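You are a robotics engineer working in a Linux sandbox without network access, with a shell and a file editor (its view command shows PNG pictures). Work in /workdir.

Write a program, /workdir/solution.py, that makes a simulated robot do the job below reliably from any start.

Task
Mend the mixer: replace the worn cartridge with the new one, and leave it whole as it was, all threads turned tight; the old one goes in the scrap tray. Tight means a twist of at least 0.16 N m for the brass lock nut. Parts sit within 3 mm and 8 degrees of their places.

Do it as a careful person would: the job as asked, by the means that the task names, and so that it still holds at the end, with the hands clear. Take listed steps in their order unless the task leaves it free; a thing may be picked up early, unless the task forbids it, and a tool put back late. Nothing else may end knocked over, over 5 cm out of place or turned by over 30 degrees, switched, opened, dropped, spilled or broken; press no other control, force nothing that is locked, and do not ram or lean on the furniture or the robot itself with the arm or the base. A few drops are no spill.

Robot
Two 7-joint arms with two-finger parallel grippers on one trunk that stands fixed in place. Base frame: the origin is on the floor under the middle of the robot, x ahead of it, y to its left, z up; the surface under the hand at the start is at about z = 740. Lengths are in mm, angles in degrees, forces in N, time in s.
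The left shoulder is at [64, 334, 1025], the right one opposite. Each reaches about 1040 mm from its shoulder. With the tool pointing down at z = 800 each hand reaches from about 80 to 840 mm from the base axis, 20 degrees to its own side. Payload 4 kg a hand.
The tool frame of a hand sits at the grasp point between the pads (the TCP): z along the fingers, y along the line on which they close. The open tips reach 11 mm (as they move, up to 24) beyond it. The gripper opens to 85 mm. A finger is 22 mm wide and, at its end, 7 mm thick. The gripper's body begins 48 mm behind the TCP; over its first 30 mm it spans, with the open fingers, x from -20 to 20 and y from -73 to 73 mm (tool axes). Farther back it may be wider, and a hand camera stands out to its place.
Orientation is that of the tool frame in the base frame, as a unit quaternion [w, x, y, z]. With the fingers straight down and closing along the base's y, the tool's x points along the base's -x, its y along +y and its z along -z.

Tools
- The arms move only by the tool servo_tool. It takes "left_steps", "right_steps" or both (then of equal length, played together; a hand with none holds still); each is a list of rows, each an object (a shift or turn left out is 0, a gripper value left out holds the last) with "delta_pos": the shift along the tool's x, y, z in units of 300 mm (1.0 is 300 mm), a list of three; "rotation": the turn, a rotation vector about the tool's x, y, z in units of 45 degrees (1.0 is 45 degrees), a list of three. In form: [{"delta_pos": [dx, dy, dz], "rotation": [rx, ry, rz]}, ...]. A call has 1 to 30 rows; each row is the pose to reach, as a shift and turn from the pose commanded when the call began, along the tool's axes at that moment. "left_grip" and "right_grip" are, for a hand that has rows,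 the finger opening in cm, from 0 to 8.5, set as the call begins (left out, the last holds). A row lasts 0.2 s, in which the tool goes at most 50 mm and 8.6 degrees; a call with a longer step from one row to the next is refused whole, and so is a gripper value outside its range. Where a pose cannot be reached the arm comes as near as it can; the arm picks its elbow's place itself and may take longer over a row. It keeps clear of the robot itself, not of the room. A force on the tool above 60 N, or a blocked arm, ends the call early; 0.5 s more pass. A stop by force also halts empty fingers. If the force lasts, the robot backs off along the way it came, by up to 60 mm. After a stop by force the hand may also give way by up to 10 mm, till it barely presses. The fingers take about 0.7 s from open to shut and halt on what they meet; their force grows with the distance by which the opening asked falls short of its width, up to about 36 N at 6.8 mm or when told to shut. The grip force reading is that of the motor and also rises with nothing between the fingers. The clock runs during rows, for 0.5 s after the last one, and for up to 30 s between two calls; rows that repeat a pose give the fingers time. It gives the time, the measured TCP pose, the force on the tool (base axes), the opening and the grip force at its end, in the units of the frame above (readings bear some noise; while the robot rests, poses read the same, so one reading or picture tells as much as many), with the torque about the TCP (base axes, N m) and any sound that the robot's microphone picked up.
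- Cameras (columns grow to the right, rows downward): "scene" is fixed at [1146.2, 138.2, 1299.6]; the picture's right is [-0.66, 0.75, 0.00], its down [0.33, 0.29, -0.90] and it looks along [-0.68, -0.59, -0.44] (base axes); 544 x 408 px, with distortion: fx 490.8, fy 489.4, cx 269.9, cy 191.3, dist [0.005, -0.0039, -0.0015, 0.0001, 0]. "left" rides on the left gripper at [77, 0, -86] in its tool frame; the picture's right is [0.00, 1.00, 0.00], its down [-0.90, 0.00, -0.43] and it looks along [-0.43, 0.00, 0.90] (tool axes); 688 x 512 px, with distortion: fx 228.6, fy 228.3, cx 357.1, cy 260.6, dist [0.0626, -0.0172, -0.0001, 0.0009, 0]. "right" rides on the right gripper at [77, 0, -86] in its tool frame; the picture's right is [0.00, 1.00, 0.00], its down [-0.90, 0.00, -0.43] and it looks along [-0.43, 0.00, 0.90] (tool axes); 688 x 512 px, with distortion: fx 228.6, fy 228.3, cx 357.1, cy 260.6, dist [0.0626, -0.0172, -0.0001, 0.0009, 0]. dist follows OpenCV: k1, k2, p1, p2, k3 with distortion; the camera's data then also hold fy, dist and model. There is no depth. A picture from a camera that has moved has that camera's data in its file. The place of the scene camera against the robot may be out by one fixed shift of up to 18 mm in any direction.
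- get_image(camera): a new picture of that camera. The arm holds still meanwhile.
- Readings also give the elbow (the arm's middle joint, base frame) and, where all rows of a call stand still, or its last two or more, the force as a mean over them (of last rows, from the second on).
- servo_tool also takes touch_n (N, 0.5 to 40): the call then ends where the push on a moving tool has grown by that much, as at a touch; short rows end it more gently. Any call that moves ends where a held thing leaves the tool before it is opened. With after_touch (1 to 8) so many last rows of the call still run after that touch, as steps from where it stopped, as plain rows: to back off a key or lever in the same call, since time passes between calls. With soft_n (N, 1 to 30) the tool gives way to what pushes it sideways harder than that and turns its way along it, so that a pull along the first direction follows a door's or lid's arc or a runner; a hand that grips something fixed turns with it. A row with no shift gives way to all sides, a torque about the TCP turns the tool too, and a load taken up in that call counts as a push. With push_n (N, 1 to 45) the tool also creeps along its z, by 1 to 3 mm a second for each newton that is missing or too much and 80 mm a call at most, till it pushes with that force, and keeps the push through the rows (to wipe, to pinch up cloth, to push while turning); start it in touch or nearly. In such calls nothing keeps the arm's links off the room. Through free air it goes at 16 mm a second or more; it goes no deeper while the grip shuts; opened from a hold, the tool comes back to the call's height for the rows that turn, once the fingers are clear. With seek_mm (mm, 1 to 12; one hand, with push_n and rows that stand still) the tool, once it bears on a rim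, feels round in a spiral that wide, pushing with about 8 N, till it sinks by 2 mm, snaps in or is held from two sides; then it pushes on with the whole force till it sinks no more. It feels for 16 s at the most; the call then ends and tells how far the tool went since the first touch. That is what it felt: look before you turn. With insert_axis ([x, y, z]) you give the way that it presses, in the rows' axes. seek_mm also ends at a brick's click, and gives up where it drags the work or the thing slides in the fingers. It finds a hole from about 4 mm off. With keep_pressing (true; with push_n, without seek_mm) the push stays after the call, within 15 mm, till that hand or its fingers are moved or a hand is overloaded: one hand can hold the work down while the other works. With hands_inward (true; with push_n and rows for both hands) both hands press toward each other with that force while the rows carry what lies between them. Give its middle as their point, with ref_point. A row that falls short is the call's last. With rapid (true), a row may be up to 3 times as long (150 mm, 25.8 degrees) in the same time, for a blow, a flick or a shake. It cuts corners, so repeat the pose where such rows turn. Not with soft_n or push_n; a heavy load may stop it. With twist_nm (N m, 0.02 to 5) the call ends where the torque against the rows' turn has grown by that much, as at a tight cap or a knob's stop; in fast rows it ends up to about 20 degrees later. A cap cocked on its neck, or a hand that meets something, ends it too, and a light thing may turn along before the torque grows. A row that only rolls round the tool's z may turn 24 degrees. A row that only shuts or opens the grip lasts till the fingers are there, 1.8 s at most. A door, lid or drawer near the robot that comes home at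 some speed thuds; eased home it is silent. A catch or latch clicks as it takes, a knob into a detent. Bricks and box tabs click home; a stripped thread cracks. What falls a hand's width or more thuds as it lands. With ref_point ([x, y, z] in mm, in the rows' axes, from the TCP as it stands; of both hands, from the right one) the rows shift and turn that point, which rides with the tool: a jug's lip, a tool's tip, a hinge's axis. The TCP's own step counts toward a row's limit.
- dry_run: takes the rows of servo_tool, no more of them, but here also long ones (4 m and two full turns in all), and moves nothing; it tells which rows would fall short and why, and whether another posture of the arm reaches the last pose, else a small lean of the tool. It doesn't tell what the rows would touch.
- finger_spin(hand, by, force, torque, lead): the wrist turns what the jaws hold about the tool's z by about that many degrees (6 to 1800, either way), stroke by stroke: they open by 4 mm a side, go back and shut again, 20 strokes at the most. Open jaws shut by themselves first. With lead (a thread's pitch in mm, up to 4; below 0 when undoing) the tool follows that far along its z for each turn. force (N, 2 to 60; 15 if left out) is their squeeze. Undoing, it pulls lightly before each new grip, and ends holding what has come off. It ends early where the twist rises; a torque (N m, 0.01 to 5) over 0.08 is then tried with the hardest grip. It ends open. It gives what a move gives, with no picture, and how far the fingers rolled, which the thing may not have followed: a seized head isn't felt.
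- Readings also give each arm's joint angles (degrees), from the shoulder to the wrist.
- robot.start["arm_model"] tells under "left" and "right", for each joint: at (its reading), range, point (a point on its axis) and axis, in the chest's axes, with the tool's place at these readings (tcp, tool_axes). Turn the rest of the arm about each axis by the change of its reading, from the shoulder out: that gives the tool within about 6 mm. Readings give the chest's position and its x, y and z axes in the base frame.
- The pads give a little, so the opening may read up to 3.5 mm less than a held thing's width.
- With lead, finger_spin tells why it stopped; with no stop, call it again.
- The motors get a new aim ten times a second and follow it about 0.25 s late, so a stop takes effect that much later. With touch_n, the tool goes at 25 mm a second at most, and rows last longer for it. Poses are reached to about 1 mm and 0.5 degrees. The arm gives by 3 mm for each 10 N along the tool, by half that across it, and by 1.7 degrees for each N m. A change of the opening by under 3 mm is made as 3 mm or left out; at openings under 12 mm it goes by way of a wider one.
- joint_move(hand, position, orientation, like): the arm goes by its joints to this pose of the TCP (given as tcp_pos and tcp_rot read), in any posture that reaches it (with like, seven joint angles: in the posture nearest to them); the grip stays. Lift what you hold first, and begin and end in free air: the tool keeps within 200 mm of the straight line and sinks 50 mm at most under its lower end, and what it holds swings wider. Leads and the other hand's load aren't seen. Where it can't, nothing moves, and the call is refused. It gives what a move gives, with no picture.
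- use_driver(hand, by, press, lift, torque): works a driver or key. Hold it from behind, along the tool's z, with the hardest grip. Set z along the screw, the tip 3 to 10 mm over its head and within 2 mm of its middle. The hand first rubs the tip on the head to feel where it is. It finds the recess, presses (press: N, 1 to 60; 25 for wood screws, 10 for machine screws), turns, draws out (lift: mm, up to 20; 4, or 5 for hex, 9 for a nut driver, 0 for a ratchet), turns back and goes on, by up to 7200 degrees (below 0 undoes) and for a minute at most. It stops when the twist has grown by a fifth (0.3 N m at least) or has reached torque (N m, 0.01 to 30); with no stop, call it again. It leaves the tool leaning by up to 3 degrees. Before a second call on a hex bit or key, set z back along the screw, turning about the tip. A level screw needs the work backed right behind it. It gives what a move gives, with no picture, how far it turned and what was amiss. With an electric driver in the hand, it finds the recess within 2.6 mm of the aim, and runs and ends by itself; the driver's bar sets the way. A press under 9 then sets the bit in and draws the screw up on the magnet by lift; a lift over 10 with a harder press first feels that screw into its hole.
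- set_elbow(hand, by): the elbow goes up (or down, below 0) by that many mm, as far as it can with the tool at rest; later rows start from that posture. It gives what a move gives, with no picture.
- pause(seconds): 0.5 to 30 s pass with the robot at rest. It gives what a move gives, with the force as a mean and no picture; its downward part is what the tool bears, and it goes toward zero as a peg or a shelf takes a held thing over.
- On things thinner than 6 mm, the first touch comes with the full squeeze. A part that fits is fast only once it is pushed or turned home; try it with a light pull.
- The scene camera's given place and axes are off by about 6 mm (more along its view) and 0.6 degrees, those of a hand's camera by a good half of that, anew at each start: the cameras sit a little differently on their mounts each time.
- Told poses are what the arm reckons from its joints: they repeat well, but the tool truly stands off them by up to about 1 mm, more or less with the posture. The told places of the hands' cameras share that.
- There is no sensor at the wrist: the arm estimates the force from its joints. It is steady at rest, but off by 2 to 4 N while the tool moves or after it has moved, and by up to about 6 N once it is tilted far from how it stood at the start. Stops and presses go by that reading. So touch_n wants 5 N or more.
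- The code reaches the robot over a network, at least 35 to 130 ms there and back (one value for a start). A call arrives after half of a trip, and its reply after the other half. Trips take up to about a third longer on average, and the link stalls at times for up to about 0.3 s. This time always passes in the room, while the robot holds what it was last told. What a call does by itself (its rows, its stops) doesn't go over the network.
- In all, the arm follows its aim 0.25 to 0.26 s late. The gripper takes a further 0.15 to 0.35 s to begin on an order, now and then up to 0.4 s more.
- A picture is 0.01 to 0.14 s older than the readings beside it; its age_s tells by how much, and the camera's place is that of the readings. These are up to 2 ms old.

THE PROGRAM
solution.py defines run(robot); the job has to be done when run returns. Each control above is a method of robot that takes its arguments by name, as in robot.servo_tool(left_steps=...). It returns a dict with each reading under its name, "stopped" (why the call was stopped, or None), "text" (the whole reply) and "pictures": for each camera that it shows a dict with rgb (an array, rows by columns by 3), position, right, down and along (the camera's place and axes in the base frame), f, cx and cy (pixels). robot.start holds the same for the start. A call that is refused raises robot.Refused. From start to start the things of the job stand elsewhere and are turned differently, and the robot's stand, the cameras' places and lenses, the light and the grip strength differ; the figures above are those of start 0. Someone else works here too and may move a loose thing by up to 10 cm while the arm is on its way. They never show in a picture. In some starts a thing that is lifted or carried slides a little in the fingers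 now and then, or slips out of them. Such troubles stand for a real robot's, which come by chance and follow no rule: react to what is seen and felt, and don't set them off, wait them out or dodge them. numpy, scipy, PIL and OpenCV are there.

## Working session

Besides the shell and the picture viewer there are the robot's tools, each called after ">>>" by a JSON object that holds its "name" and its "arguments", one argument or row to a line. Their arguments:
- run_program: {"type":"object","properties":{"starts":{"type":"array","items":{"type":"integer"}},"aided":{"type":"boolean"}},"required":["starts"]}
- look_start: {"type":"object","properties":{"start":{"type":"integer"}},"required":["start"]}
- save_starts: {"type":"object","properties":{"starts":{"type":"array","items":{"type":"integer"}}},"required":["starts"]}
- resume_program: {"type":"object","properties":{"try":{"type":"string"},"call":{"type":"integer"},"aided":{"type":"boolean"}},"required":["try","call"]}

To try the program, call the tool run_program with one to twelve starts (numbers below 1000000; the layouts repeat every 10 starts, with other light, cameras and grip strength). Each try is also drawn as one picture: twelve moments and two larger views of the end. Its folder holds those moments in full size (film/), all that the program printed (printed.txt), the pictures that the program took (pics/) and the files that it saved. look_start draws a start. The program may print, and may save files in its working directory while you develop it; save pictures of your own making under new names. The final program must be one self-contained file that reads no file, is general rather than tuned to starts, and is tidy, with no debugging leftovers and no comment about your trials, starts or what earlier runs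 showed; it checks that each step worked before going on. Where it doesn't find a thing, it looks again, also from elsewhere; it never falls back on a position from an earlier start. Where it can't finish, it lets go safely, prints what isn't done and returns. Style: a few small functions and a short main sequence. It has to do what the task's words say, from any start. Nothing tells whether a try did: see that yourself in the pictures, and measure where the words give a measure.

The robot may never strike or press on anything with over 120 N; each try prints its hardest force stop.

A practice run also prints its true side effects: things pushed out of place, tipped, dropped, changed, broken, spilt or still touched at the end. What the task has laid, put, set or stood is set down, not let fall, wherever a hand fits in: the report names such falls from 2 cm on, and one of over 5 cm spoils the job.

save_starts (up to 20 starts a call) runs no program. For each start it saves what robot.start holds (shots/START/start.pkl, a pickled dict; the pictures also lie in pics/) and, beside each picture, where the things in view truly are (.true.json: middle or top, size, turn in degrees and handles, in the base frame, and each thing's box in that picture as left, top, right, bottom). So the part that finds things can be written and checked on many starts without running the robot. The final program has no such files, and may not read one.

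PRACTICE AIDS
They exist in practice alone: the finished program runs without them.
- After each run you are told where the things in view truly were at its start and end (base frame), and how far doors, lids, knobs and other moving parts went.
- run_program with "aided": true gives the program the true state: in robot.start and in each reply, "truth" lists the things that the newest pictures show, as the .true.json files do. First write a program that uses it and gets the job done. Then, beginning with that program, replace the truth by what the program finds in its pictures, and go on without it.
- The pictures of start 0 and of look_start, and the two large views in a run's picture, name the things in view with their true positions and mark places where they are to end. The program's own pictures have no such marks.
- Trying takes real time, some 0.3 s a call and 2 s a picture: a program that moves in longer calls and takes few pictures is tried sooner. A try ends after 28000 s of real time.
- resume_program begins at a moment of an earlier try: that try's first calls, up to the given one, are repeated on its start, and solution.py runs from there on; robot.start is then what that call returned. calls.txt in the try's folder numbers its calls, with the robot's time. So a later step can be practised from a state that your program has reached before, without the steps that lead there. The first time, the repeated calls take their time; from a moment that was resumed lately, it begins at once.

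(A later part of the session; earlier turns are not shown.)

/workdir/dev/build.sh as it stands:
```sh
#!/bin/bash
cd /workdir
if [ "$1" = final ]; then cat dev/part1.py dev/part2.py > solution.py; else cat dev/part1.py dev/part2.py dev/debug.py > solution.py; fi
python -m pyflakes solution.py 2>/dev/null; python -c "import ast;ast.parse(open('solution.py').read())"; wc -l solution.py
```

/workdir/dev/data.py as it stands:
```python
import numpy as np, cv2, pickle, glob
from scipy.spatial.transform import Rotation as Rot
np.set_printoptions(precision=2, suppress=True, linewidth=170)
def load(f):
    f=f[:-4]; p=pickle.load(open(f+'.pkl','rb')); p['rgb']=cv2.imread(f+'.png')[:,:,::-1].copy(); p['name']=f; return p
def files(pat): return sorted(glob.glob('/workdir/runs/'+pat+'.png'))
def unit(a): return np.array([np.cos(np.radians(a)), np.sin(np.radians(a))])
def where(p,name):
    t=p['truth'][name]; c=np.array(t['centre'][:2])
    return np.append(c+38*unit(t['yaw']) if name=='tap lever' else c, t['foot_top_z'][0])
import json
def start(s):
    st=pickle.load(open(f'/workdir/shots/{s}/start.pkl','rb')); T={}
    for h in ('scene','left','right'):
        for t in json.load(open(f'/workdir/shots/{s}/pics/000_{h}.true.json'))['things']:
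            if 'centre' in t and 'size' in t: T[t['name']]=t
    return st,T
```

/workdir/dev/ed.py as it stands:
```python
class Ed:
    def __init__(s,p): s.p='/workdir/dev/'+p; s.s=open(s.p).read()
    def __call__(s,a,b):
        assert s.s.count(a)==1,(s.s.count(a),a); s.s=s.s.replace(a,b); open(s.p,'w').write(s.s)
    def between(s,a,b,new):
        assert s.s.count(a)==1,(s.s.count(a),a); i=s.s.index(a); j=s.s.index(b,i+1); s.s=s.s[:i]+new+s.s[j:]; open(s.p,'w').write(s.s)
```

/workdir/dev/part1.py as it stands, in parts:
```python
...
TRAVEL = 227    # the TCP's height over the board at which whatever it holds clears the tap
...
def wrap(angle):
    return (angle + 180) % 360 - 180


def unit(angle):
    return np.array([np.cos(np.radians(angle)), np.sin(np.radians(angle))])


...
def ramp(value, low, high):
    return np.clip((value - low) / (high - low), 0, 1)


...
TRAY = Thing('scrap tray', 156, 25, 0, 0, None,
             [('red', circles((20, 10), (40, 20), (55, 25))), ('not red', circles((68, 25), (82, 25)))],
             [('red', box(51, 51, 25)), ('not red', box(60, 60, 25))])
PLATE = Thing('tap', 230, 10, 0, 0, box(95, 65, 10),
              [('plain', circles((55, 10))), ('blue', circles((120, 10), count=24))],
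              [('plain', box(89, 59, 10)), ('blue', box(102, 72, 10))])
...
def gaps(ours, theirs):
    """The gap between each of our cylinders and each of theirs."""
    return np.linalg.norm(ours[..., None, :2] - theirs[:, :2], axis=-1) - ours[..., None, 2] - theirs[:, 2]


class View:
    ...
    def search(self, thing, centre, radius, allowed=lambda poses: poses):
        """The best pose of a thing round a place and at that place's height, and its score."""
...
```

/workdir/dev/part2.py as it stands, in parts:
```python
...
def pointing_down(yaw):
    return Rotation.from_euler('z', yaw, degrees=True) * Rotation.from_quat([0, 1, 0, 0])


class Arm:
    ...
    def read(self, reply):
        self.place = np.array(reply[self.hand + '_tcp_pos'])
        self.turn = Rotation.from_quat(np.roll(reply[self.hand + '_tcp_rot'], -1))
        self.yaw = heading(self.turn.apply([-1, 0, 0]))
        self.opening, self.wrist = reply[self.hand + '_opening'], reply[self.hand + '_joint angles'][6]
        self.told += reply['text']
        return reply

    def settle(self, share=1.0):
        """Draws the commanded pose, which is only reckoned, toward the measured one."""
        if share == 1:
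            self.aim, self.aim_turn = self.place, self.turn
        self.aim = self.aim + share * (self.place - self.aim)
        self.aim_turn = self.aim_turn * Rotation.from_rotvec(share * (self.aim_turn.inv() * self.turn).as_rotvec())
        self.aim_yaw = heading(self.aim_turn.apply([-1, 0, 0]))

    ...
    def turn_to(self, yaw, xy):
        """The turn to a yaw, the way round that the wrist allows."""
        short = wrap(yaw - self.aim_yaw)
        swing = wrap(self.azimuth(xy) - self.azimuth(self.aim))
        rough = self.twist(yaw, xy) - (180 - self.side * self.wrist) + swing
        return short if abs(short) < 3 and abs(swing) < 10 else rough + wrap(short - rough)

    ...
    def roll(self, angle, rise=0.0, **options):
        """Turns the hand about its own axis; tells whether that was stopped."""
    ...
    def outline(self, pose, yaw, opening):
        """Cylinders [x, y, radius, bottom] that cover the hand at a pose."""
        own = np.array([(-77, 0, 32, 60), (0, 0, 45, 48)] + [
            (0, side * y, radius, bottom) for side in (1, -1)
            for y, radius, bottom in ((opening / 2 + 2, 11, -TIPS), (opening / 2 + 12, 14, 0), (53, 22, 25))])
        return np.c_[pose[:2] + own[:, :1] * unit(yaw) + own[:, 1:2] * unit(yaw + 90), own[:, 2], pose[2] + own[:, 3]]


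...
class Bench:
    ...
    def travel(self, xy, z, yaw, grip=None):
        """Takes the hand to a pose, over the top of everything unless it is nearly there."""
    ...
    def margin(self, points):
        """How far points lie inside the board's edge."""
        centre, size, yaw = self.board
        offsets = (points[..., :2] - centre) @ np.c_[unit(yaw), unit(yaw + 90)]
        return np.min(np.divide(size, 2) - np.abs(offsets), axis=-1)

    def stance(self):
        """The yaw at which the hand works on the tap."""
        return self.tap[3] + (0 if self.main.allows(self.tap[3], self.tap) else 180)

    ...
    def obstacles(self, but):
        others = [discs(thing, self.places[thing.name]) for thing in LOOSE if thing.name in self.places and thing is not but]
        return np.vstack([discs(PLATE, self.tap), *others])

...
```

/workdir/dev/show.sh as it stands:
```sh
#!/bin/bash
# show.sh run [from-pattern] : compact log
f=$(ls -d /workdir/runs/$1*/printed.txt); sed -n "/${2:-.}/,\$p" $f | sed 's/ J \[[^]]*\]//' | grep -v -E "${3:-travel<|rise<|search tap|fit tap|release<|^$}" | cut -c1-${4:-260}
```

```bash
cd /workdir; dev/show.sh 024_start22 'step 6' '^$' 200 | head -60; dev/show.sh 024_start23 'step 9' '^$' 200 | head -70
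```

```text
=== [264] step 6 after call 121: scrap worn cartridge
[265.9] rise<travel l [581.   31.2 977.7] yaw 90.4 F [-1.1  0.7 -0.9] T 0.00 open 57.6   
[267.7] travel<view_tap l [520.5 181.3 978. ] yaw 90.3 F [-1.7 -1.6 -0.9] T 0.19 open 54.7 {'left_grip': 5.5}  
[267.7] look v018_view_tap_lift_off
      . search tap r150 [524.5 184.4 750.7  90.    0. ] 0.87  (1.1s)
      . fit tap [521.5 181.9 750.7  90.5   0. ] from [521.5 181.6 750.7  90.5   0. ] c 0.41  
      . fit tap [521.5 181.9 750.7  90.4   0. ] from [524.5 184.4 750.7  90.    0. ] c 0.41  
[270.4] lift_off<take l [521.2 181.  957.9] yaw 90.3 F [-1.1  0.8 -0.1] T 0.07 open 54.7   
[273.7] lift_off<take l [521.4 181.1 893.3] yaw 90.3 F [-2.5 -1.5 -0.5] T 0.01 open 54.7 {'touch_n': 10}  
[275.8] grasp<lift_off l [521.2 180.9 893.8] yaw 90.4 F [-2.2  0.6 -0.7] T -0.17 open 34.7 {'left_grip': 0.0}  
[278.4] lift_off<take l [521.1 180.9 978.2] yaw 90.4 F [-0.1  0.1 -1.6] T -0.03 open 34.7   
[280.4] travel<hover l [504.4 -64.2 977. ] yaw 102.7 F [-0.9 -0.2  0.8] T 0.08 open 4.0  STOP row 8 (left hand): the held thing left the tool; the commanded pose is now the measured one ['heard: thud'
Trying again: the worn cartridge is not in the fingers.
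[282.0] release l [504.3 -64.1 976.6] yaw 102.7 F [0.1 1.  0.1] T 0.05 open 54.7 {'left_grip': 5.5}  
[283.0]  l [504.3 -64.4 977.8] yaw 102.7 F [-0.5  0.3 -0.4] T 0.06 open 54.7   
[285.4] travel<view_tap l [520.5 181.5 977.5] yaw 90.6 F [ 0.3  0.5 -1. ] T -0.03 open 54.7 {'left_grip': 5.5}  
        TRUE worn cartridge [508.0, -8.0, 796.0] yaw -104.0 tilt 0 [751.0, 842.0]
[285.4] look v019_view_tap_lift_off
      . search tap r150 [524.5 176.9 750.7  90.    0. ] 0.89  (1.3s)
      . fit tap [521.4 181.8 750.7  90.5   0. ] from [521.5 181.9 750.7  90.5   0. ] c 0.41  
      . fit tap [521.4 181.7 750.7  90.5   0. ] from [524.5 176.9 750.7  90.    0. ] c 0.41  
[288.2] lift_off<take l [520.7 181.5 957.5] yaw 90.6 F [-1.2 -0.9 -1.4] T 0.15 open 54.7   
[291.6] lift_off<take l [521.1 181.  893.2] yaw 90.6 F [-1.2 -0.7 -1.1] T 0.10 open 54.7 {'touch_n': 10}  
[293.2] grasp<lift_off l [521.  181.  893.2] yaw 90.6 F [-1.1 -0.9 -0.9] T 0.12 open 0.0 {'left_grip': 0.0}  
[294.7] release<lift_off l [521.  181.  893.2] yaw 90.6 F [-1.1 -0.8 -1. ] T 0.10 open 54.7 {'left_grip': 5.5}  
[296.1] rise<travel l [521.3 180.9 978.7] yaw 90.5 F [-0.2 -0.5 -1. ] T 0.02 open 54.7   
[299.3] travel<locate l [476.3 209.7 997.8] yaw -179.7 F [ 0.8 -2.  -1.2] T -0.01 open 54.7   
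[299.3] look v020_locate_pick
      . search worn cartridge r450 [ 508.4   -8.6  750.7 -101.6    0. ] 0.87 ERR [ 0.4 -0.6 -0.3] tilt 0.0 
[303.6] travel<hover l [508.7  -8.6 977. ] yaw 90.5 F [-2.5 -0.1 -0.9] T 0.02 open 57.9 {'left_grip': 5.7}  
[304.9] travel<hover l [508.3  -7.9 887.1] yaw 90.5 F [-0.9  0.3 -0.7] T 0.07 open 57.9   
[304.9] look v021_locate_pick
      . search worn cartridge r150 [508.4  -6.6 750.7  91.8   0. ] 0.93 ERR [ 0.4  1.4 -0.3] tilt 0.0 
      . fit new cartridge [508.2  -7.5 750.7  91.8   0. ] from [508.4  -6.6 750.7  91.8   0. ] c 0.64 ERR [ 0.2  0.5 -0.3] tilt 0.0 
[306.6] travel<pick l [508.3  -8.  887.4] yaw 90.5 F [-1.   0.4 -0.7] T 0.07 open 57.9   
[310.2] pick<take l [508.1  -7.  817.1] yaw 90.5 F [-0.1  1.   0. ] T 0.09 open 57.9 {'touch_n': 10}  
[312.1] grasp<pick l [508.3  -7.8 817.8] yaw 90.6 F [-0.5  2.9  0.1] T 0.03 open 34.7 {'left_grip': 0.0}  
[313.5] pick<take l [508.   -7.7 848. ] yaw 90.6 F [-0.8  1.  -2.1] T -0.15 open 34.7   
[315.1] rise<travel l [507.8  -7.5 977.6] yaw 90.6 F [ 0.4 -0.3 -1.9] T -0.12 open 34.7   
[316.6] travel<hover l [ 499.8 -122.3  977. ] yaw 105.4 F [-0.4  0.3 -2.4] T -0.03 open 34.7   
[318.2] travel<hover l [ 499.9 -122.1  870.6] yaw 105.3 F [-0.6 -0.4 -1.3] T -0.15 open 34.7   
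        TRUE worn cartridge [500.0, -122.0, 849.0] yaw -90.0 tilt 0 [804.0, 895.0]
[318.2] look v022_locate_scrap
      . search scrap tray r150 [ 495.8 -121.1  750.7    3.     0. ] 0.85 ERR [-0.2 -1.1 -0.3] tilt 0.0 (1.4s)
[320.8] travel<set_down l [ 495.9 -121.   852.3] yaw 105.3 F [ 0.6 -1.6 -2.2] T 0.03 open 34.7   
[323.4] feel<new l [ 496.7 -121.1  822. ] yaw 105.4 F [-2.   1.2  0.4] T 0.09 open 34.7 {'touch_n': 6.5} STOP row 10 (left hand): TOUCH 
      . feel 0.3 
[324.8] release<set_down l [ 495.6 -120.7  822. ] yaw 105.4 F [-0.1  0.1 -0.7] T 0.13 open 55.2 {'left_grip': 5.5}  
[326.1] set_down<scrap l [ 495.7 -121.1  890.6] yaw 105.4 F [ 0.8 -0.2 -2.2] T 0.05 open 55.2   
[327.6] travel<hover l [ 495.3 -121.5  890.3] yaw 105.4 F [ 0.4  1.2 -1.7] T -0.11 open 58.4 {'left_grip': 5.7}  
        TRUE worn cartridge [496.0, -121.0, 800.0] yaw -89.0 tilt 0 [755.0, 846.0]
[327.6] look v023_locate_scrap
      . search worn cartridge r150 [ 497.8 -123.1  754.7  105.     0. ] 0.98 ERR [ 1.8 -2.1 -0.3] tilt 0.0 
      . fit new cartridge [ 496.7 -120.1  754.7  105.     0. ] from [ 497.8 -123.1  754.7  105.     0. ] c 0.61 ERR [ 0.7  0.9 -0.3] tilt 0.0 
=== [328] step 7 after call 157: put_on new cartridge
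[329.7] rise<travel l [ 495.1 -121.1  977.9] yaw 105.4 F [ 1.5  1.7 -0.8] T 0.03 open 58.4   
[331.1] travel<hover l [395.9 -93.6 977.6] yaw 105.4 F [-0.3  0.4 -0.6] T -0.08 open 58.4 {'left_grip': 5.7}  
[332.5] travel<hover l [396.7 -94.5 886.1] yaw 105.4 F [-0.6  0.2 -0.8] T -0.02 open 58.4   
[332.5] look v024_locate_pick
      . search new cartridge r150 [397.  -84.3 750.7 104.5   0. ] 0.99 ERR [-0.   2.7 -0.3] tilt 0.0 
=== [358] step 9 after call 168: put_on lock nut
[361.4] travel<hover r [ 461.4 -129.8  978. ] yaw 90.0 F [ 0.4  1.6 -1.1] T -0.13 open 70.1 {'right_grip': 7.0}  
[363.3] travel<hover r [ 461.3 -130.3  838. ] yaw 90.5 F [ 0.3 -0.5 -1.4] T -0.01 open 70.1   
[363.3] look v027_locate_pick
      . search lock nut r150 [ 461.1 -132.2  750.9   91.7    0. ] 1.00 ERR [ 0.1 -2.2 -0.1] tilt 0.0 
      . fit lock nut [ 461.1 -130.7  750.9   91.7    0. ] from [ 461.1 -132.2  750.9   91.7    0. ] c 0.95 ERR [ 0.1 -0.7 -0.1] tilt 0.0 
[366.6] pick<take r [ 461.6 -130.2  788.6] yaw 90.5 F [-1.5  1.5  0.1] T -0.04 open 70.1 {'touch_n': 10}  
[368.7] grasp<pick r [ 461.1 -130.1  789.1] yaw 90.4 F [-1.8  2.  -0.8] T -0.03 open 46.8 {'right_grip': 0.0}  
[370.1] pick<take r [ 461.2 -130.7  818.6] yaw 90.4 F [ 0.4  1.5 -3.5] T -0.15 open 46.8   
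[372.1] rise<travel r [ 461.2 -130.1  977.9] yaw 90.4 F [0.6 2.8 0.2] T -0.27 open 36.5  STOP row 6 (right hand): the held thing left the tool; the commanded pose is now the measured one ['heard: thud
Trying again: the lock nut is not in the fingers.
[374.1] release r [ 461.2 -130.1  978.2] yaw 90.4 F [0.7 2.8 0.2] T -0.27 open 67.9 {'right_grip': 6.8}  
[376.2] travel<view_tap r [570.4  30.2 978.2] yaw 90.4 F [0.1 0.3 0.7] T -0.19 open 67.9 {'right_grip': 6.8}  
        TRUE brass lock nut [446.0, -131.0, 772.0] yaw 57.0 tilt 0 [751.0, 793.0]
[376.2] look v028_view_tap_lift_off
      . search tap r150 [574.4  33.3 750.9  90.    0. ] 0.89  
      . fit tap [571.5  31.1 750.9  90.    0. ] from [571.5  31.1 750.9  90.2   0. ] c 0.42  
      . fit tap [571.6  31.1 750.9  90.    0. ] from [574.4  33.3 750.9  90.    0. ] c 0.42  
[378.6] lift_off<take r [571.3  30.1 958.6] yaw 90.4 F [1.3 1.  1.1] T -0.15 open 67.9   
[381.8] lift_off<take r [570.9  30.2 900. ] yaw 90.4 F [-0.7  1.2  1.5] T 0.18 open 67.9 {'touch_n': 10}  
[383.2] grasp<lift_off r [571.5  29.9 901. ] yaw 90.5 F [-1.1  0.8  0.5] T -0.05 open 34.8 {'right_grip': 0.0}  
[384.6] release<lift_off r [571.3  30.  899.7] yaw 90.5 F [-0.5  0.7  0.1] T 0.04 open 67.7 {'right_grip': 6.8}  
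[386.0] rise<travel r [570.9  29.6 976.9] yaw 90.5 F [1.3 3.6 0.3] T 0.01 open 67.7   
[389.2] travel<locate r [529.8  57.7 997.5] yaw -179.9 F [ 0.9  0.9 -0.8] T -0.02 open 67.7   
[389.2] look v029_locate_pick
      . search lock nut r450 [ 446.2 -131.2  750.9 -130.5    0. ] 0.95 ERR [ 0.2 -0.2 -0.1] tilt 0.0 
[393.6] travel<hover r [ 445.3 -130.4  977.3] yaw -90.3 F [-0.7  0.9  0. ] T 0.07 open 70.8 {'right_grip': 7.0}  
[395.2] travel<hover r [ 445.3 -130.8  837.6] yaw -90.3 F [-0.3  2.2 -0.2] T -0.11 open 70.8   
[395.2] look v030_locate_pick
      . search lock nut r150 [ 446.2 -131.2  750.9  -88.5    0. ] 0.99 ERR [ 0.2 -0.2 -0.1] tilt 0.0 
      . fit lock nut [ 445.5 -131.3  750.9  -88.5    0. ] from [ 446.2 -131.2  750.9  -88.5    0. ] c 1.13 ERR [-0.5 -0.3 -0.1] tilt 0.0 
[398.6] pick<take r [ 445.3 -130.9  789. ] yaw -90.3 F [-2.4  2.4 -0.8] T -0.01 open 70.8 {'touch_n': 10}  
[400.4] grasp<pick r [ 445.8 -130.8  789.3] yaw -90.3 F [-2.5  1.6 -1.1] T -0.02 open 46.8 {'right_grip': 0.0}  
[401.9] pick<take r [ 445.8 -130.6  818.9] yaw -90.3 F [-1.1  0.7 -1.6] T -0.38 open 46.8   
[403.7] rise<travel r [ 445.2 -130.4  977.7] yaw -90.3 F [ 0.9  0.4 -1.3] T -0.16 open 46.8   
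[408.8] travel<view_tap r [560.1  16.5 976.9] yaw 105.8 F [ 0.4  1.6 -1.8] T -0.07 open 46.8   
[409.9] travel<view_tap r [571.3  30.3 977.6] yaw 90.4 F [-0.1  0.6 -3.7] T -0.11 open 46.8   
        TRUE brass lock nut [571.0, 31.0, 960.0] yaw -123.0 tilt 0 [939.0, 981.0]
[409.9] look v031_view_tap_put_on
      . search tap r150 [574.4  25.7 750.9  90.    0. ] 0.75  (1.2s)
      . fit tap [571.6  31.3 750.9  90.3   0. ] from [571.5  31.1 750.9  90.    0. ] c 0.38  
      . fit tap [571.6  31.3 750.9  90.4   0. ] from [574.4  25.7 750.9  90.    0. ] c 0.38  
      . fit lock nut [571.3  30.3 938.9  90.4   0. ] from [571.3  30.3 937.6  90.4   0. ] c 0.78 ERR [ 0.3 -0.7 -0.1] tilt 0.0 
[416.7] feel<new r [571.6  29.8 905.4] yaw 89.8 F [ 0.3  1.  -1.8] T -0.08 open 46.8 {'touch_n': 6.5} STOP row 21 (right hand): TOUCH 
      . feel 4.8 
[434.1] insert<put_on r [570.9  29.7 899.1] yaw 89.2 F [-1.9 -4.7  7.1] T 0.02 open 46.8 {'push_n': 10, 'seek_mm': 5}  ['the right tool went since the first touch: [-0.2, 0.1, -1.3]']
[435.7] release<turn_nut r [570.9  29.7 899.1] yaw 89.2 F [ 0.3 -0.4  0.6] T -0.02 open 58.3 {'right_grip': 5.8}  
[436.7] turn_nut<screw_home r [570.1  30.9 893.4] yaw 89.2 F [-0.1  0.  -0.2] T 0.14 open 58.3   
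[441.9] roll<turn_nut r [569.8  31.5 893.2] yaw 4.0 F [0.6 0.6 0.7] T -0.04 open 58.3   
[443.6] grasp<turn_nut r [570.2  30.  893.9] yaw 3.9 F [-0.7 -1.5  1.7] T -0.12 open 47.3 {'right_grip': 0.0}  
[448.7] roll<turn_nut r [570.5  29.2 892.4] yaw 67.6 F [-0.6 -3.8  1.5] T -0.07 open 47.3 {'twist_nm': 0.5}  
[450.3] release<turn_nut r [570.6  29.3 892.5] yaw 67.4 F [0.  0.4 1. ] T -0.13 open 57.6 {'right_grip': 5.8}  
[451.3] turn_nut<screw_home r [570.7  30.5 892.4] yaw 67.8 F [ 0.8  1.  -0.5] T -0.22 open 57.6   
[456.4] roll<turn_nut r [572.   31.  892.1] yaw 3.8 F [-0.4  0.   0.5] T -0.04 open 57.6   
[458.5] grasp<turn_nut r [571.6  30.5 892.3] yaw 3.6 F [-0.7  0.4 -0.6] T -0.13 open 47.5 {'right_grip': 0.0}  
[463.8] roll<turn_nut r [571.2  30.6 890.6] yaw 67.8 F [-0.5 -0.6  1.4] T -0.19 open 47.5 {'twist_nm': 0.5}  
[464.8] release<turn_nut r [571.2  30.7 890.6] yaw 67.8 F [-0.2  0.1  0.7] T -0.23 open 58.1 {'right_grip': 5.8}  
[469.9] roll<turn_nut r [571.6  30.2 890.4] yaw 3.9 F [ 0.5 -0.3 -0.3] T -0.03 open 58.1   
[471.8] grasp<turn_nut r [571.2  30.4 889.9] yaw 3.8 F [ 0.2 -0.7 -0.8] T -0.03 open 47.5 {'right_grip': 0.0}  
[476.9] roll<turn_nut r [571.1  30.5 888.2] yaw 67.7 F [ 0.1  0.7 -2.4] T -0.12 open 47.5 {'twist_nm': 0.5}  
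[478.1] release<turn_nut r [571.   30.9 888.6] yaw 67.7 F [ 0.4  1.3 -2.3] T -0.09 open 58.1 {'right_grip': 5.8}  
[483.3] roll<turn_nut r [571.1  30.8 889.2] yaw 3.8 F [ 0.1  1.2 -0.2] T -0.15 open 58.1   
[485.0] grasp<turn_nut r [571.2  30.3 889. ] yaw 3.7 F [0.7 0.8 0. ] T -0.18 open 47.5 {'right_grip': 0.0}  
[490.9] roll<turn_nut r [571.   30.3 887.5] yaw 67.4 F [-0.2 -0.8 -1.2] T -0.11 open 47.5 {'twist_nm': 0.5}  
[529.7] screw_home<put_on r [571.5  30.  887.3] yaw 165.7 F [-0.7  0.5 -1.6] T -0.12 open 70.8 {'by': 900, 'lead': 2, 'force': 20, 'torque': 0.3} STOP the twist at the wrist rose to the torque asked f
[542.4] screw_home<put_on r [571.5  29.9 887.6] yaw 157.7 F [-0.4  2.3 -0.7] T -0.05 open 71.3 {'by': 900, 'lead': 2, 'force': 20, 'torque': 0.3} STOP the twist at the wrist rose to the torque asked f
[544.0] put_on r [571.7  29.2 978. ] yaw 157.6 F [ 0.3 -1.  -1.1] T -0.07 open 71.3   
[546.6] travel<view_tap r [571.4  30.1 977.7] yaw 90.1 F [-0.4  1.2 -1.7] T -0.07 open 85.2 {'right_grip': 8.5}  
        TRUE brass lock nut [571.0, 30.0, 875.0] yaw -123.0 tilt 0 [854.0, 896.0]
[546.6] look v032_view_tap_put_on
```

```bash
cd /workdir; for r in runs/024_* runs/020_*; do echo $r; sed -n '/put_on new cartridge/,/put_on thrust/p' $r/printed.txt | grep -E 'fit new cartridge|feel|TRUE new' | sed 's/ J \[[^]]*\]//' | cut -c1-170 | tail -5; done
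```

```text
runs/024_start21
        TRUE new cartridge [521.0, 180.0, 956.0] yaw -100.0 tilt 0 [910.0, 1002.0]
      . fit new cartridge [520.5 181.8 908.4  90.3   0. ] from [520.5 181.8 908.4  90.3   0. ] c 0.77 ERR [-0.5  1.8 -1.6] tilt 0.0 
[278.7] feel<new l [520.5 182.  894.2] yaw 90.2 F [ 0.9 -0.8  1.3] T 0.16 open 34.3 {'touch_n': 6.5} STOP row 24 (left hand): TOUCH 
      . feel -1.3 
        TRUE new cartridge [521.0, 180.0, 872.0] yaw -100.0 tilt 0 [827.0, 918.0]
runs/024_start22
        TRUE new cartridge [521.0, 183.0, 956.0] yaw -78.0 tilt 1 [911.0, 1002.0]
      . fit new cartridge [520.7 181.8 911.2  90.8   0. ] from [520.7 181.8 908.4  90.8   0. ] c 0.78 ERR [-0.3 -1.2  0.2] tilt 1.0 
[352.3] feel<new l [520.8 180.  893.6] yaw 90.6 F [-1.  -3.2  0. ] T 0.01 open 34.4 {'touch_n': 6.5} STOP row 24 (left hand): TOUCH 
      . feel 0.7 
        TRUE new cartridge [521.0, 180.0, 872.0] yaw -78.0 tilt 0 [827.0, 918.0]
runs/024_start23
        TRUE new cartridge [570.0, 29.0, 957.0] yaw 130.0 tilt 0 [911.0, 1003.0]
      . fit new cartridge [570.4  30.2 908.6  90.5   0. ] from [570.4  30.2 909.7  90.5   0. ] c 0.77 ERR [ 0.4  1.2 -2.4] tilt 0.0 
[328.1] feel<new r [570.9  30.6 894.2] yaw 90.4 F [0.4 1.8 0.2] T -0.03 open 34.8 {'touch_n': 6.5} STOP row 25 (right hand): TOUCH 
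      . feel -2.8 
        TRUE new cartridge [571.0, 30.0, 872.0] yaw 130.0 tilt 0 [827.0, 918.0]
runs/024_start24
        TRUE new cartridge [521.0, 179.0, 955.0] yaw -102.0 tilt 0 [909.0, 1001.0]
      . fit new cartridge [521.1 181.2 907.1  90.3   0. ] from [521.1 181.2 908.   90.3   0. ] c 0.75 ERR [ 0.1  2.2 -1.9] tilt 0.0 
[277.2] feel<new l [520.9 181.5 894.5] yaw 90.2 F [0.3 0.6 2.5] T 0.07 open 34.5 {'touch_n': 6.5} STOP row 24 (left hand): TOUCH 
      . feel -2.2 
        TRUE new cartridge [521.0, 180.0, 872.0] yaw -102.0 tilt 0 [827.0, 918.0]
runs/024_start25
        TRUE new cartridge [621.0, 81.0, 957.0] yaw -177.0 tilt 0 [911.0, 1002.0]
      . fit new cartridge [620.9  82.6 909.1  90.4   0. ] from [620.9  82.6 908.3  90.4   0. ] c 0.80 ERR [-0.1  1.6 -1.9] tilt 0.0 
[303.4] feel<new l [620.5  82.  893.2] yaw 90.3 F [0.3 0.4 1.2] T -0.06 open 34.7 {'touch_n': 6.5} STOP row 24 (left hand): TOUCH 
      . feel -1.4 
        TRUE new cartridge [621.0, 80.0, 872.0] yaw -177.0 tilt 0 [827.0, 918.0]
runs/024_start26
        TRUE new cartridge [567.0, -454.0, 956.0] yaw 24.0 tilt 1 [910.0, 1002.0]
      . fit new cartridge [ 567.3 -453.9  909.1   45.3    0. ] from [ 567.3 -453.9  908.3   45.3    0. ] c 0.80 ERR [ 0.3  0.1 -0.9] tilt 1.0 
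[367.1] feel<new r [ 566.7 -454.1  894. ] yaw 45.3 F [ 0.5 -0.8  1.2] T -0.02 open 34.7 {'touch_n': 6.5} STOP row 24 (right hand): TOUCH 
      . feel -1.3 
        TRUE new cartridge [566.0, -454.0, 872.0] yaw 23.0 tilt 0 [827.0, 918.0]
runs/024_start28
        TRUE new cartridge [717.0, 180.0, 957.0] yaw -97.0 tilt 1 [911.0, 1002.0]
      . fit new cartridge [716.1 183.1 909.2  90.4   0. ] from [716.1 183.1 909.9  90.4   0. ] c 0.76 ERR [-0.9  3.1 -1.8] tilt 1.0 
[291.3] feel<new l [720.6 183.  895. ] yaw 90.0 F [-0.7  0.   1.5] T 0.05 open 34.8 {'touch_n': 6.5} STOP row 24 (left hand): TOUCH 
      . feel -2.2 
        TRUE new cartridge [721.0, 180.0, 872.0] yaw -97.0 tilt 0 [827.0, 918.0]
runs/024_start29
        TRUE new cartridge [672.0, -348.0, 956.0] yaw -134.0 tilt 0 [911.0, 1002.0]
      . fit new cartridge [ 672.  -347.7  909.    45.6    0. ] from [ 672.  -347.7  908.7   45.6    0. ] c 0.81 ERR [ 0.   0.3 -2. ] tilt 0.0 
[286.3] feel<new r [ 672.  -347.   894.3] yaw 45.6 F [ 0.6 -1.6 -1.5] T 0.05 open 34.7 {'touch_n': 6.5} STOP row 24 (right hand): TOUCH 
      . feel -1.4 
        TRUE new cartridge [672.0, -347.0, 872.0] yaw -134.0 tilt 0 [827.0, 918.0]
runs/020_start20
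        TRUE new cartridge [675.0, -346.0, 956.0] yaw -7.0 tilt 1 [910.0, 1002.0]
      . fit new cartridge [ 673.9 -347.1  910.    45.3    0. ] from [ 673.9 -347.1  908.3   45.3    0. ] c 0.83 ERR [-1.1 -1.1 -0. ] tilt 1.0 
[277.0] feel<new r [ 673.2 -347.7  932.1] yaw 45.3 F [-1.2 -1.5 -0.8] open 34.8 {'touch_n': 6.5} STOP row 14 (right hand): TOUCH 
      . feel 38.1 
        TRUE new cartridge [673.0, -347.0, 872.0] yaw -7.0 tilt 0 [827.0, 918.0]
runs/020_start25
      . fit new cartridge [667.9 -68.8 750.3 -93.2   0. ] from [666.7 -65.7 750.3 -93.2   0. ] c 0.69 ERR [ 0.9  2.2 -0.7] tilt 0.0 
[267.5] feel<new r [590.9 -76.8 817.8] yaw -89.4 F [-0.2 -1.5  1. ] open 34.7 {'touch_n': 6.5} STOP row 10 (right hand): TOUCH 
      . feel 0.5 
        TRUE new cartridge [590.0, -78.0, 796.0] yaw -177.0 tilt 0 [751.0, 842.0]
runs/020_start27
        TRUE new cartridge [622.0, 79.0, 957.0] yaw -32.0 tilt 1 [911.0, 1002.0]
      . fit new cartridge [623.2  82.  909.2  90.6   0. ] from [623.2  82.  909.1  90.6   0. ] c 0.71 ERR [ 1.2  3.  -1.8] tilt 1.0 
[312.7] feel<new l [622.8  82.1 931.3] yaw 90.6 F [ 0.5 -0.4  1.3] open 34.3 {'touch_n': 6.5} STOP row 14 (left hand): TOUCH 
      . feel 35.5 
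        TRUE new cartridge [621.0, 80.0, 872.0] yaw -32.0 tilt 0 [827.0, 918.0]
runs/020_start28
```

```bash
cd /workdir/dev; python - <<'E'
from ed import Ed
e=Ed('part1.py')
e("""            'brass or glare': np.maximum(brass, ramp(green, 5.35, 5.5) * (1 - is_blue)),
""","""            'brass or glare': np.maximum(brass, glare),
""")
e("""    white = plain * ramp(level, 0.1, 0.35)
""","""    white = plain * ramp(level, 0.1, 0.35)
    glare = (1 - is_blue) * ramp(level, 0.4, 0.6) * ramp(green - red, -0.12, -0.05)
""")
e("""    def match(self, patches, poses):""","""    def sees_past(self, blocks, radius, points):
        \"\"\"Whether the line of sight to each point keeps a radius away from all the blocking points.\"\"\"
        rays, blocks = points - self.place, blocks - self.place
        along = rays @ blocks.T / np.linalg.norm(rays, axis=1, keepdims=True)
        return (np.square(blocks).sum(axis=1) - along ** 2).min(axis=1) > radius ** 2

    def match(self, patches, poses):""")
e=Ed('part2.py')
e("""            return poses[np.all([self.margin(poses) > -25, *away], axis=0)]
""","""            in_sight = view.sees_past(column, 27, poses[:, :3] + [0, 0, thing.height])
            return poses[np.all([self.margin(poses) > -25, in_sight, *away], axis=0)]
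""")
e("""
        def allowed(poses):""","""        column = self.tap[:3] + np.outer(np.arange(60, 170, 15), [0, 0, 1])

        def allowed(poses):""")
e("""        return abs(self.place[2] - z) <= 3.5
""","""        return -6 < self.place[2] - z <= 3.5
""")
E
ls /workdir/runs | tr '\n' ' '; python t9.py '02[04]*' '016*' '014*' 2>&1 | tail -50
```

```text
002_start1 003_start3 004_start3 005_start3 006_start3 007_start3 008_start3 009_start3 010_start3 011_start3 012_start3 013_start3 014_start0 014_start8 015_start0 016_start12 016_start5 016_start7 016_start9 017_start3 018_start3 019_start3 020_start20 020_start25 020_start27 020_start28 021_start28 022_start28 023_start28 024_start21 024_start22 024_start23 024_start24 024_start25 024_start26 024_start28 024_start29 close tap lever 32 true [0.84 0.95 0.97] false [0. 0. 0.] c [0.74 0.81] wrong 0
      low [(0.84, '024_start26/v010_locate_park'), (0.88, '016_start12/v062_tap_lever_over')] 
      hi [(0.0, '020_start20/v010_locate_park', [-10.0, -82.0]), (0.0, '020_start20/v032_locate_pick', [20.0, 38.0])]
close chrome shroud 31 true [0.8  0.9  0.94] false [0.58 0.63 0.66] c [0.66 0.77] wrong 0
      low [(0.8, '016_start12/v055_chrome_shroud_over'), (0.8, '016_start12/v019_chrome_shroud_left')] 
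      hi [(0.66, '020_start28/v015_locate_park', [-6.0, 34.0]), (0.64, '024_start23/v033_locate_pick', [12.0, 112.0])]
close brass lock nut 32 true [0.89 0.96 0.99] false [0.54 0.56 0.57] c [0.71 0.93] wrong 0
      low [(0.89, '024_start24/v014_locate_park'), (0.9, '024_start28/v014_locate_park')] 
      hi [(0.57, '020_start20/v026_locate_pick', [-22.0, -22.0]), (0.57, '020_start20/v014_locate_park', [38.0, 4.0])]
close thrust ring 29 true [0.88 0.91 0.97] false [0.58 0.65 0.66] c [0.79 0.93] wrong 0
      low [(0.88, '024_start24/v024_locate_pick'), (0.89, '024_start24/v016_locate_park')] 
      hi [(0.66, '016_start12/v029_thrust_ring_left', [-6.0, -84.0]), (0.65, '016_start12/v042_thrust_ring_over', [20.0, -86.0])]
close new cartridge 19 true [0.92 0.93 0.98] false [0.37 0.67 0.74] c [0.54 0.62] wrong 0
      low [(0.92, '024_start25/v020_locate_pick'), (0.93, '024_start25/v021_locate_park')] 
      hi [(0.74, '020_start27/v023_locate_pick', [8.0, 30.0]), (0.72, '020_start27/v022_locate_pick', [6.0, 30.0])]
close worn cartridge 17 true [0.75 0.94 0.99] false [0.65 0.7  0.8 ] c [0.56 0.62] wrong 0
      low [(0.75, '020_start27/v019_locate_pick'), (0.92, '020_start27/v021_locate_scrap')] 
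      hi [(0.8, '024_start26/v031_locate_scrap', [-118.0, -30.0]), (0.7, '024_start21/v019_locate_scrap', [2.0, -30.0])]
close scrap tray 20 true [0.83 0.83 0.84] false [0.55 0.57 0.58] c [0. 0.] wrong 0
      low [(0.83, '024_start28/v019_locate_scrap'), (0.83, '024_start26/v030_locate_scrap')] 
      hi [(0.58, '024_start24/v019_locate_scrap', [-4.0, -72.0]), (0.57, '016_start9/v035_tray_left', [42.0, -56.0])]
far tap lever 78 true [0.14 0.88 0.96] false [0.   0.   0.57] c [0. 0.] wrong 0
      low [(0.14, '020_start28/v039_locate_scrap'), (0.53, '020_start25/v027_locate_park')] 
      hi [(0.57, '020_start28/v031_locate_scrap', [-30.0, -244.0]), (0.48, '024_start25/v011_view_tap_lift_off', [80.0, -94.0])]
far chrome shroud 53 true [0.58 0.7  0.92] false [0.62 0.64 0.65] c [0. 0.] wrong 0
      low [(0.58, '020_start28/v039_locate_scrap'), (0.59, '020_start25/v024_locate_park')] 
      hi [(0.65, '024_start23/v028_view_tap_lift_off', [90.0, 128.0]), (0.65, '020_start28/v022_view_tap_lift_off', [148.0, 56.0])]
far brass lock nut 29 true [0.43 0.74 0.95] false [0.52 0.77 0.93] c [0. 0.] wrong 2
      low [(0.43, '020_start27/v015_view_tap_lift_off'), (0.61, '020_start27/v017_view_tap_lift_off')] 
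      hi [(0.93, '020_start28/v041_locate_scrap', [-50.0, -258.0]), (0.82, '024_start26/v019_locate_park', [-78.0, -226.0])]
far thrust ring 16 true [0.75 0.79 0.99] false [0.64 0.69 0.72] c [0. 0.] wrong 0
      low [(0.75, '020_start25/v022_locate_park'), (0.78, '020_start25/v030_locate_park')] 
      hi [(0.72, '020_start28/v030_locate_scrap', [-138.0, -240.0]), (0.7, '024_start26/v028_view_tap_lift_off', [84.0, -92.0])]
far new cartridge 92 true [0.81 0.91 0.98] false [0.43 0.7  0.81] c [0. 0.] wrong 0
      low [(0.81, '024_start23/v016_view_tap_lift_off'), (0.85, '024_start23/v011_view_tap_lift_off')] 
      hi [(0.81, '024_start22/v020_locate_pick', [-12.0, -28.0]), (0.77, '020_start20/v009_view_tap_lift_off', [-30.0, 4.0])]
far worn cartridge 7 true [0.88 0.92 0.97] false [0.6  0.68 0.7 ] c [0. 0.] wrong 0
      low [(0.88, '024_start22/v020_locate_pick'), (0.94, '020_start28/v040_locate_scrap')] 
      hi [(0.7, '024_start23/v029_locate_pick', [4.0, 30.0]), (0.66, '020_start28/v037_locate_scrap', [12.0, -116.0])]
far scrap tray 46 true [0.54 0.66 0.89] false [0.55 0.58 0.69] c [0. 0.] wrong 0
      low [(0.54, '024_start29/v013_view_tap_lift_off'), (0.54, '024_start29/v011_view_tap_lift_off')] 
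      hi [(0.69, '020_start28/v031_locate_scrap', [-165.0, 293.0]), (0.61, '020_start28/v037_locate_scrap', [-154.0, 262.0])]
```

```bash
cd /workdir/dev; python - <<'E'
from ed import Ed
e=Ed('part1.py')
e("""class View:""",'''def inside(points, rectangle):
    """How far points lie inside the edge of a rectangle (middle, size, yaw)."""
    middle, size, yaw = rectangle
    offsets = (points[..., :2] - middle[:2]) @ np.c_[unit(yaw), unit(yaw + 90)]
    return np.min(np.divide(size, 2) - np.abs(offsets), axis=-1)


class View:''')
e=Ed('part2.py')
e.between('''    def margin(self, points):''','''    def stance(self):''','''    def ground(self, points):
        """The height of what lies under points: the board, the tap's foot plate or the tray's bottom."""
        tray = self.places.get(TRAY.name)
        in_tray = tray is not None and inside(points, (tray, (105, 105), tray[3])) > 0
        return self.floor + PLATE.height * (inside(points, (self.tap, (190, 130), self.tap[3])) > 0) + 4 * in_tray

''')
e("""            in_sight = view.sees_past(column, 27, poses[:, :3] + [0, 0, thing.height])
            return poses[np.all([self.margin(poses) > -25, in_sight, *away], axis=0)]
        pose, score = view.search(thing, [*centre[:2], self.places.get(thing.name, self.tap)[2]], radius, allowed)
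""","""            poses[:, 2] = self.floor if thing is TRAY else self.ground(poses)
            in_sight = view.sees_past(column, 27, poses[:, :3] + [0, 0, thing.height])
            return poses[np.all([inside(poses, self.board) > -25, in_sight, *away], axis=0)]
        pose, score = view.search(thing, [*centre[:2], self.floor], radius, allowed)
""")
e("(self.margin(ours) - ours[..., 2])","(inside(ours, self.board) - ours[..., 2])")
e.between('''    def clear_yaw(self, part, pose):''','''        yaws = pose[3]''','''    def room(self, part, place, yaw):
        """The least gap between the hand, opened for a part, and the other things."""
        hand, things = self.arm.outline(place, yaw, part.width + 20), self.obstacles(but=part)
        return gaps(hand, things)[hand[:, 3:] < things[:, 3] + 8].min(initial=20)

    def clear_yaw(self, part, pose):
        """The yaw that leaves the hand most room when it holds a part at a pose."""
        arm = self.arm

        def worth(yaw):
            askew = abs(wrap(2 * (yaw - self.tap[3]))) / 2
            return self.room(part, pose[:3] + [0, 0, part.hold], yaw) - askew / 15 - abs(arm.turn_to(yaw, pose)) / 100
''')
e("""        self.travel(pose, z, self.clear_yaw(part, pose), None if held else part.width + 22)
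""","""        yaw = self.clear_yaw(part, pose)
        if self.room(part, np.r_[pose[:2], z], yaw) < 0:
            z = self.floor + TRAVEL
        self.travel(pose, z, yaw, None if held else part.width + 22)
""")
e("""        self.read(self.robot.joint_move(hand=self.hand, position=place.tolist(), like=posture,
                                        orientation=np.roll(pointing_down(yaw).as_quat(), 1).tolist()))
        self.settle()
""","""        with suppress(self.robot.Refused):
            self.read(self.robot.joint_move(hand=self.hand, position=place.tolist(), like=posture,
                                            orientation=np.roll(pointing_down(yaw).as_quat(), 1).tolist()))
        self.settle()
""")
e=Ed('part1.py')
e("from collections import namedtuple\n","from collections import namedtuple\nfrom contextlib import suppress\n")
E
./build.sh
```

```text
953 solution.py
```

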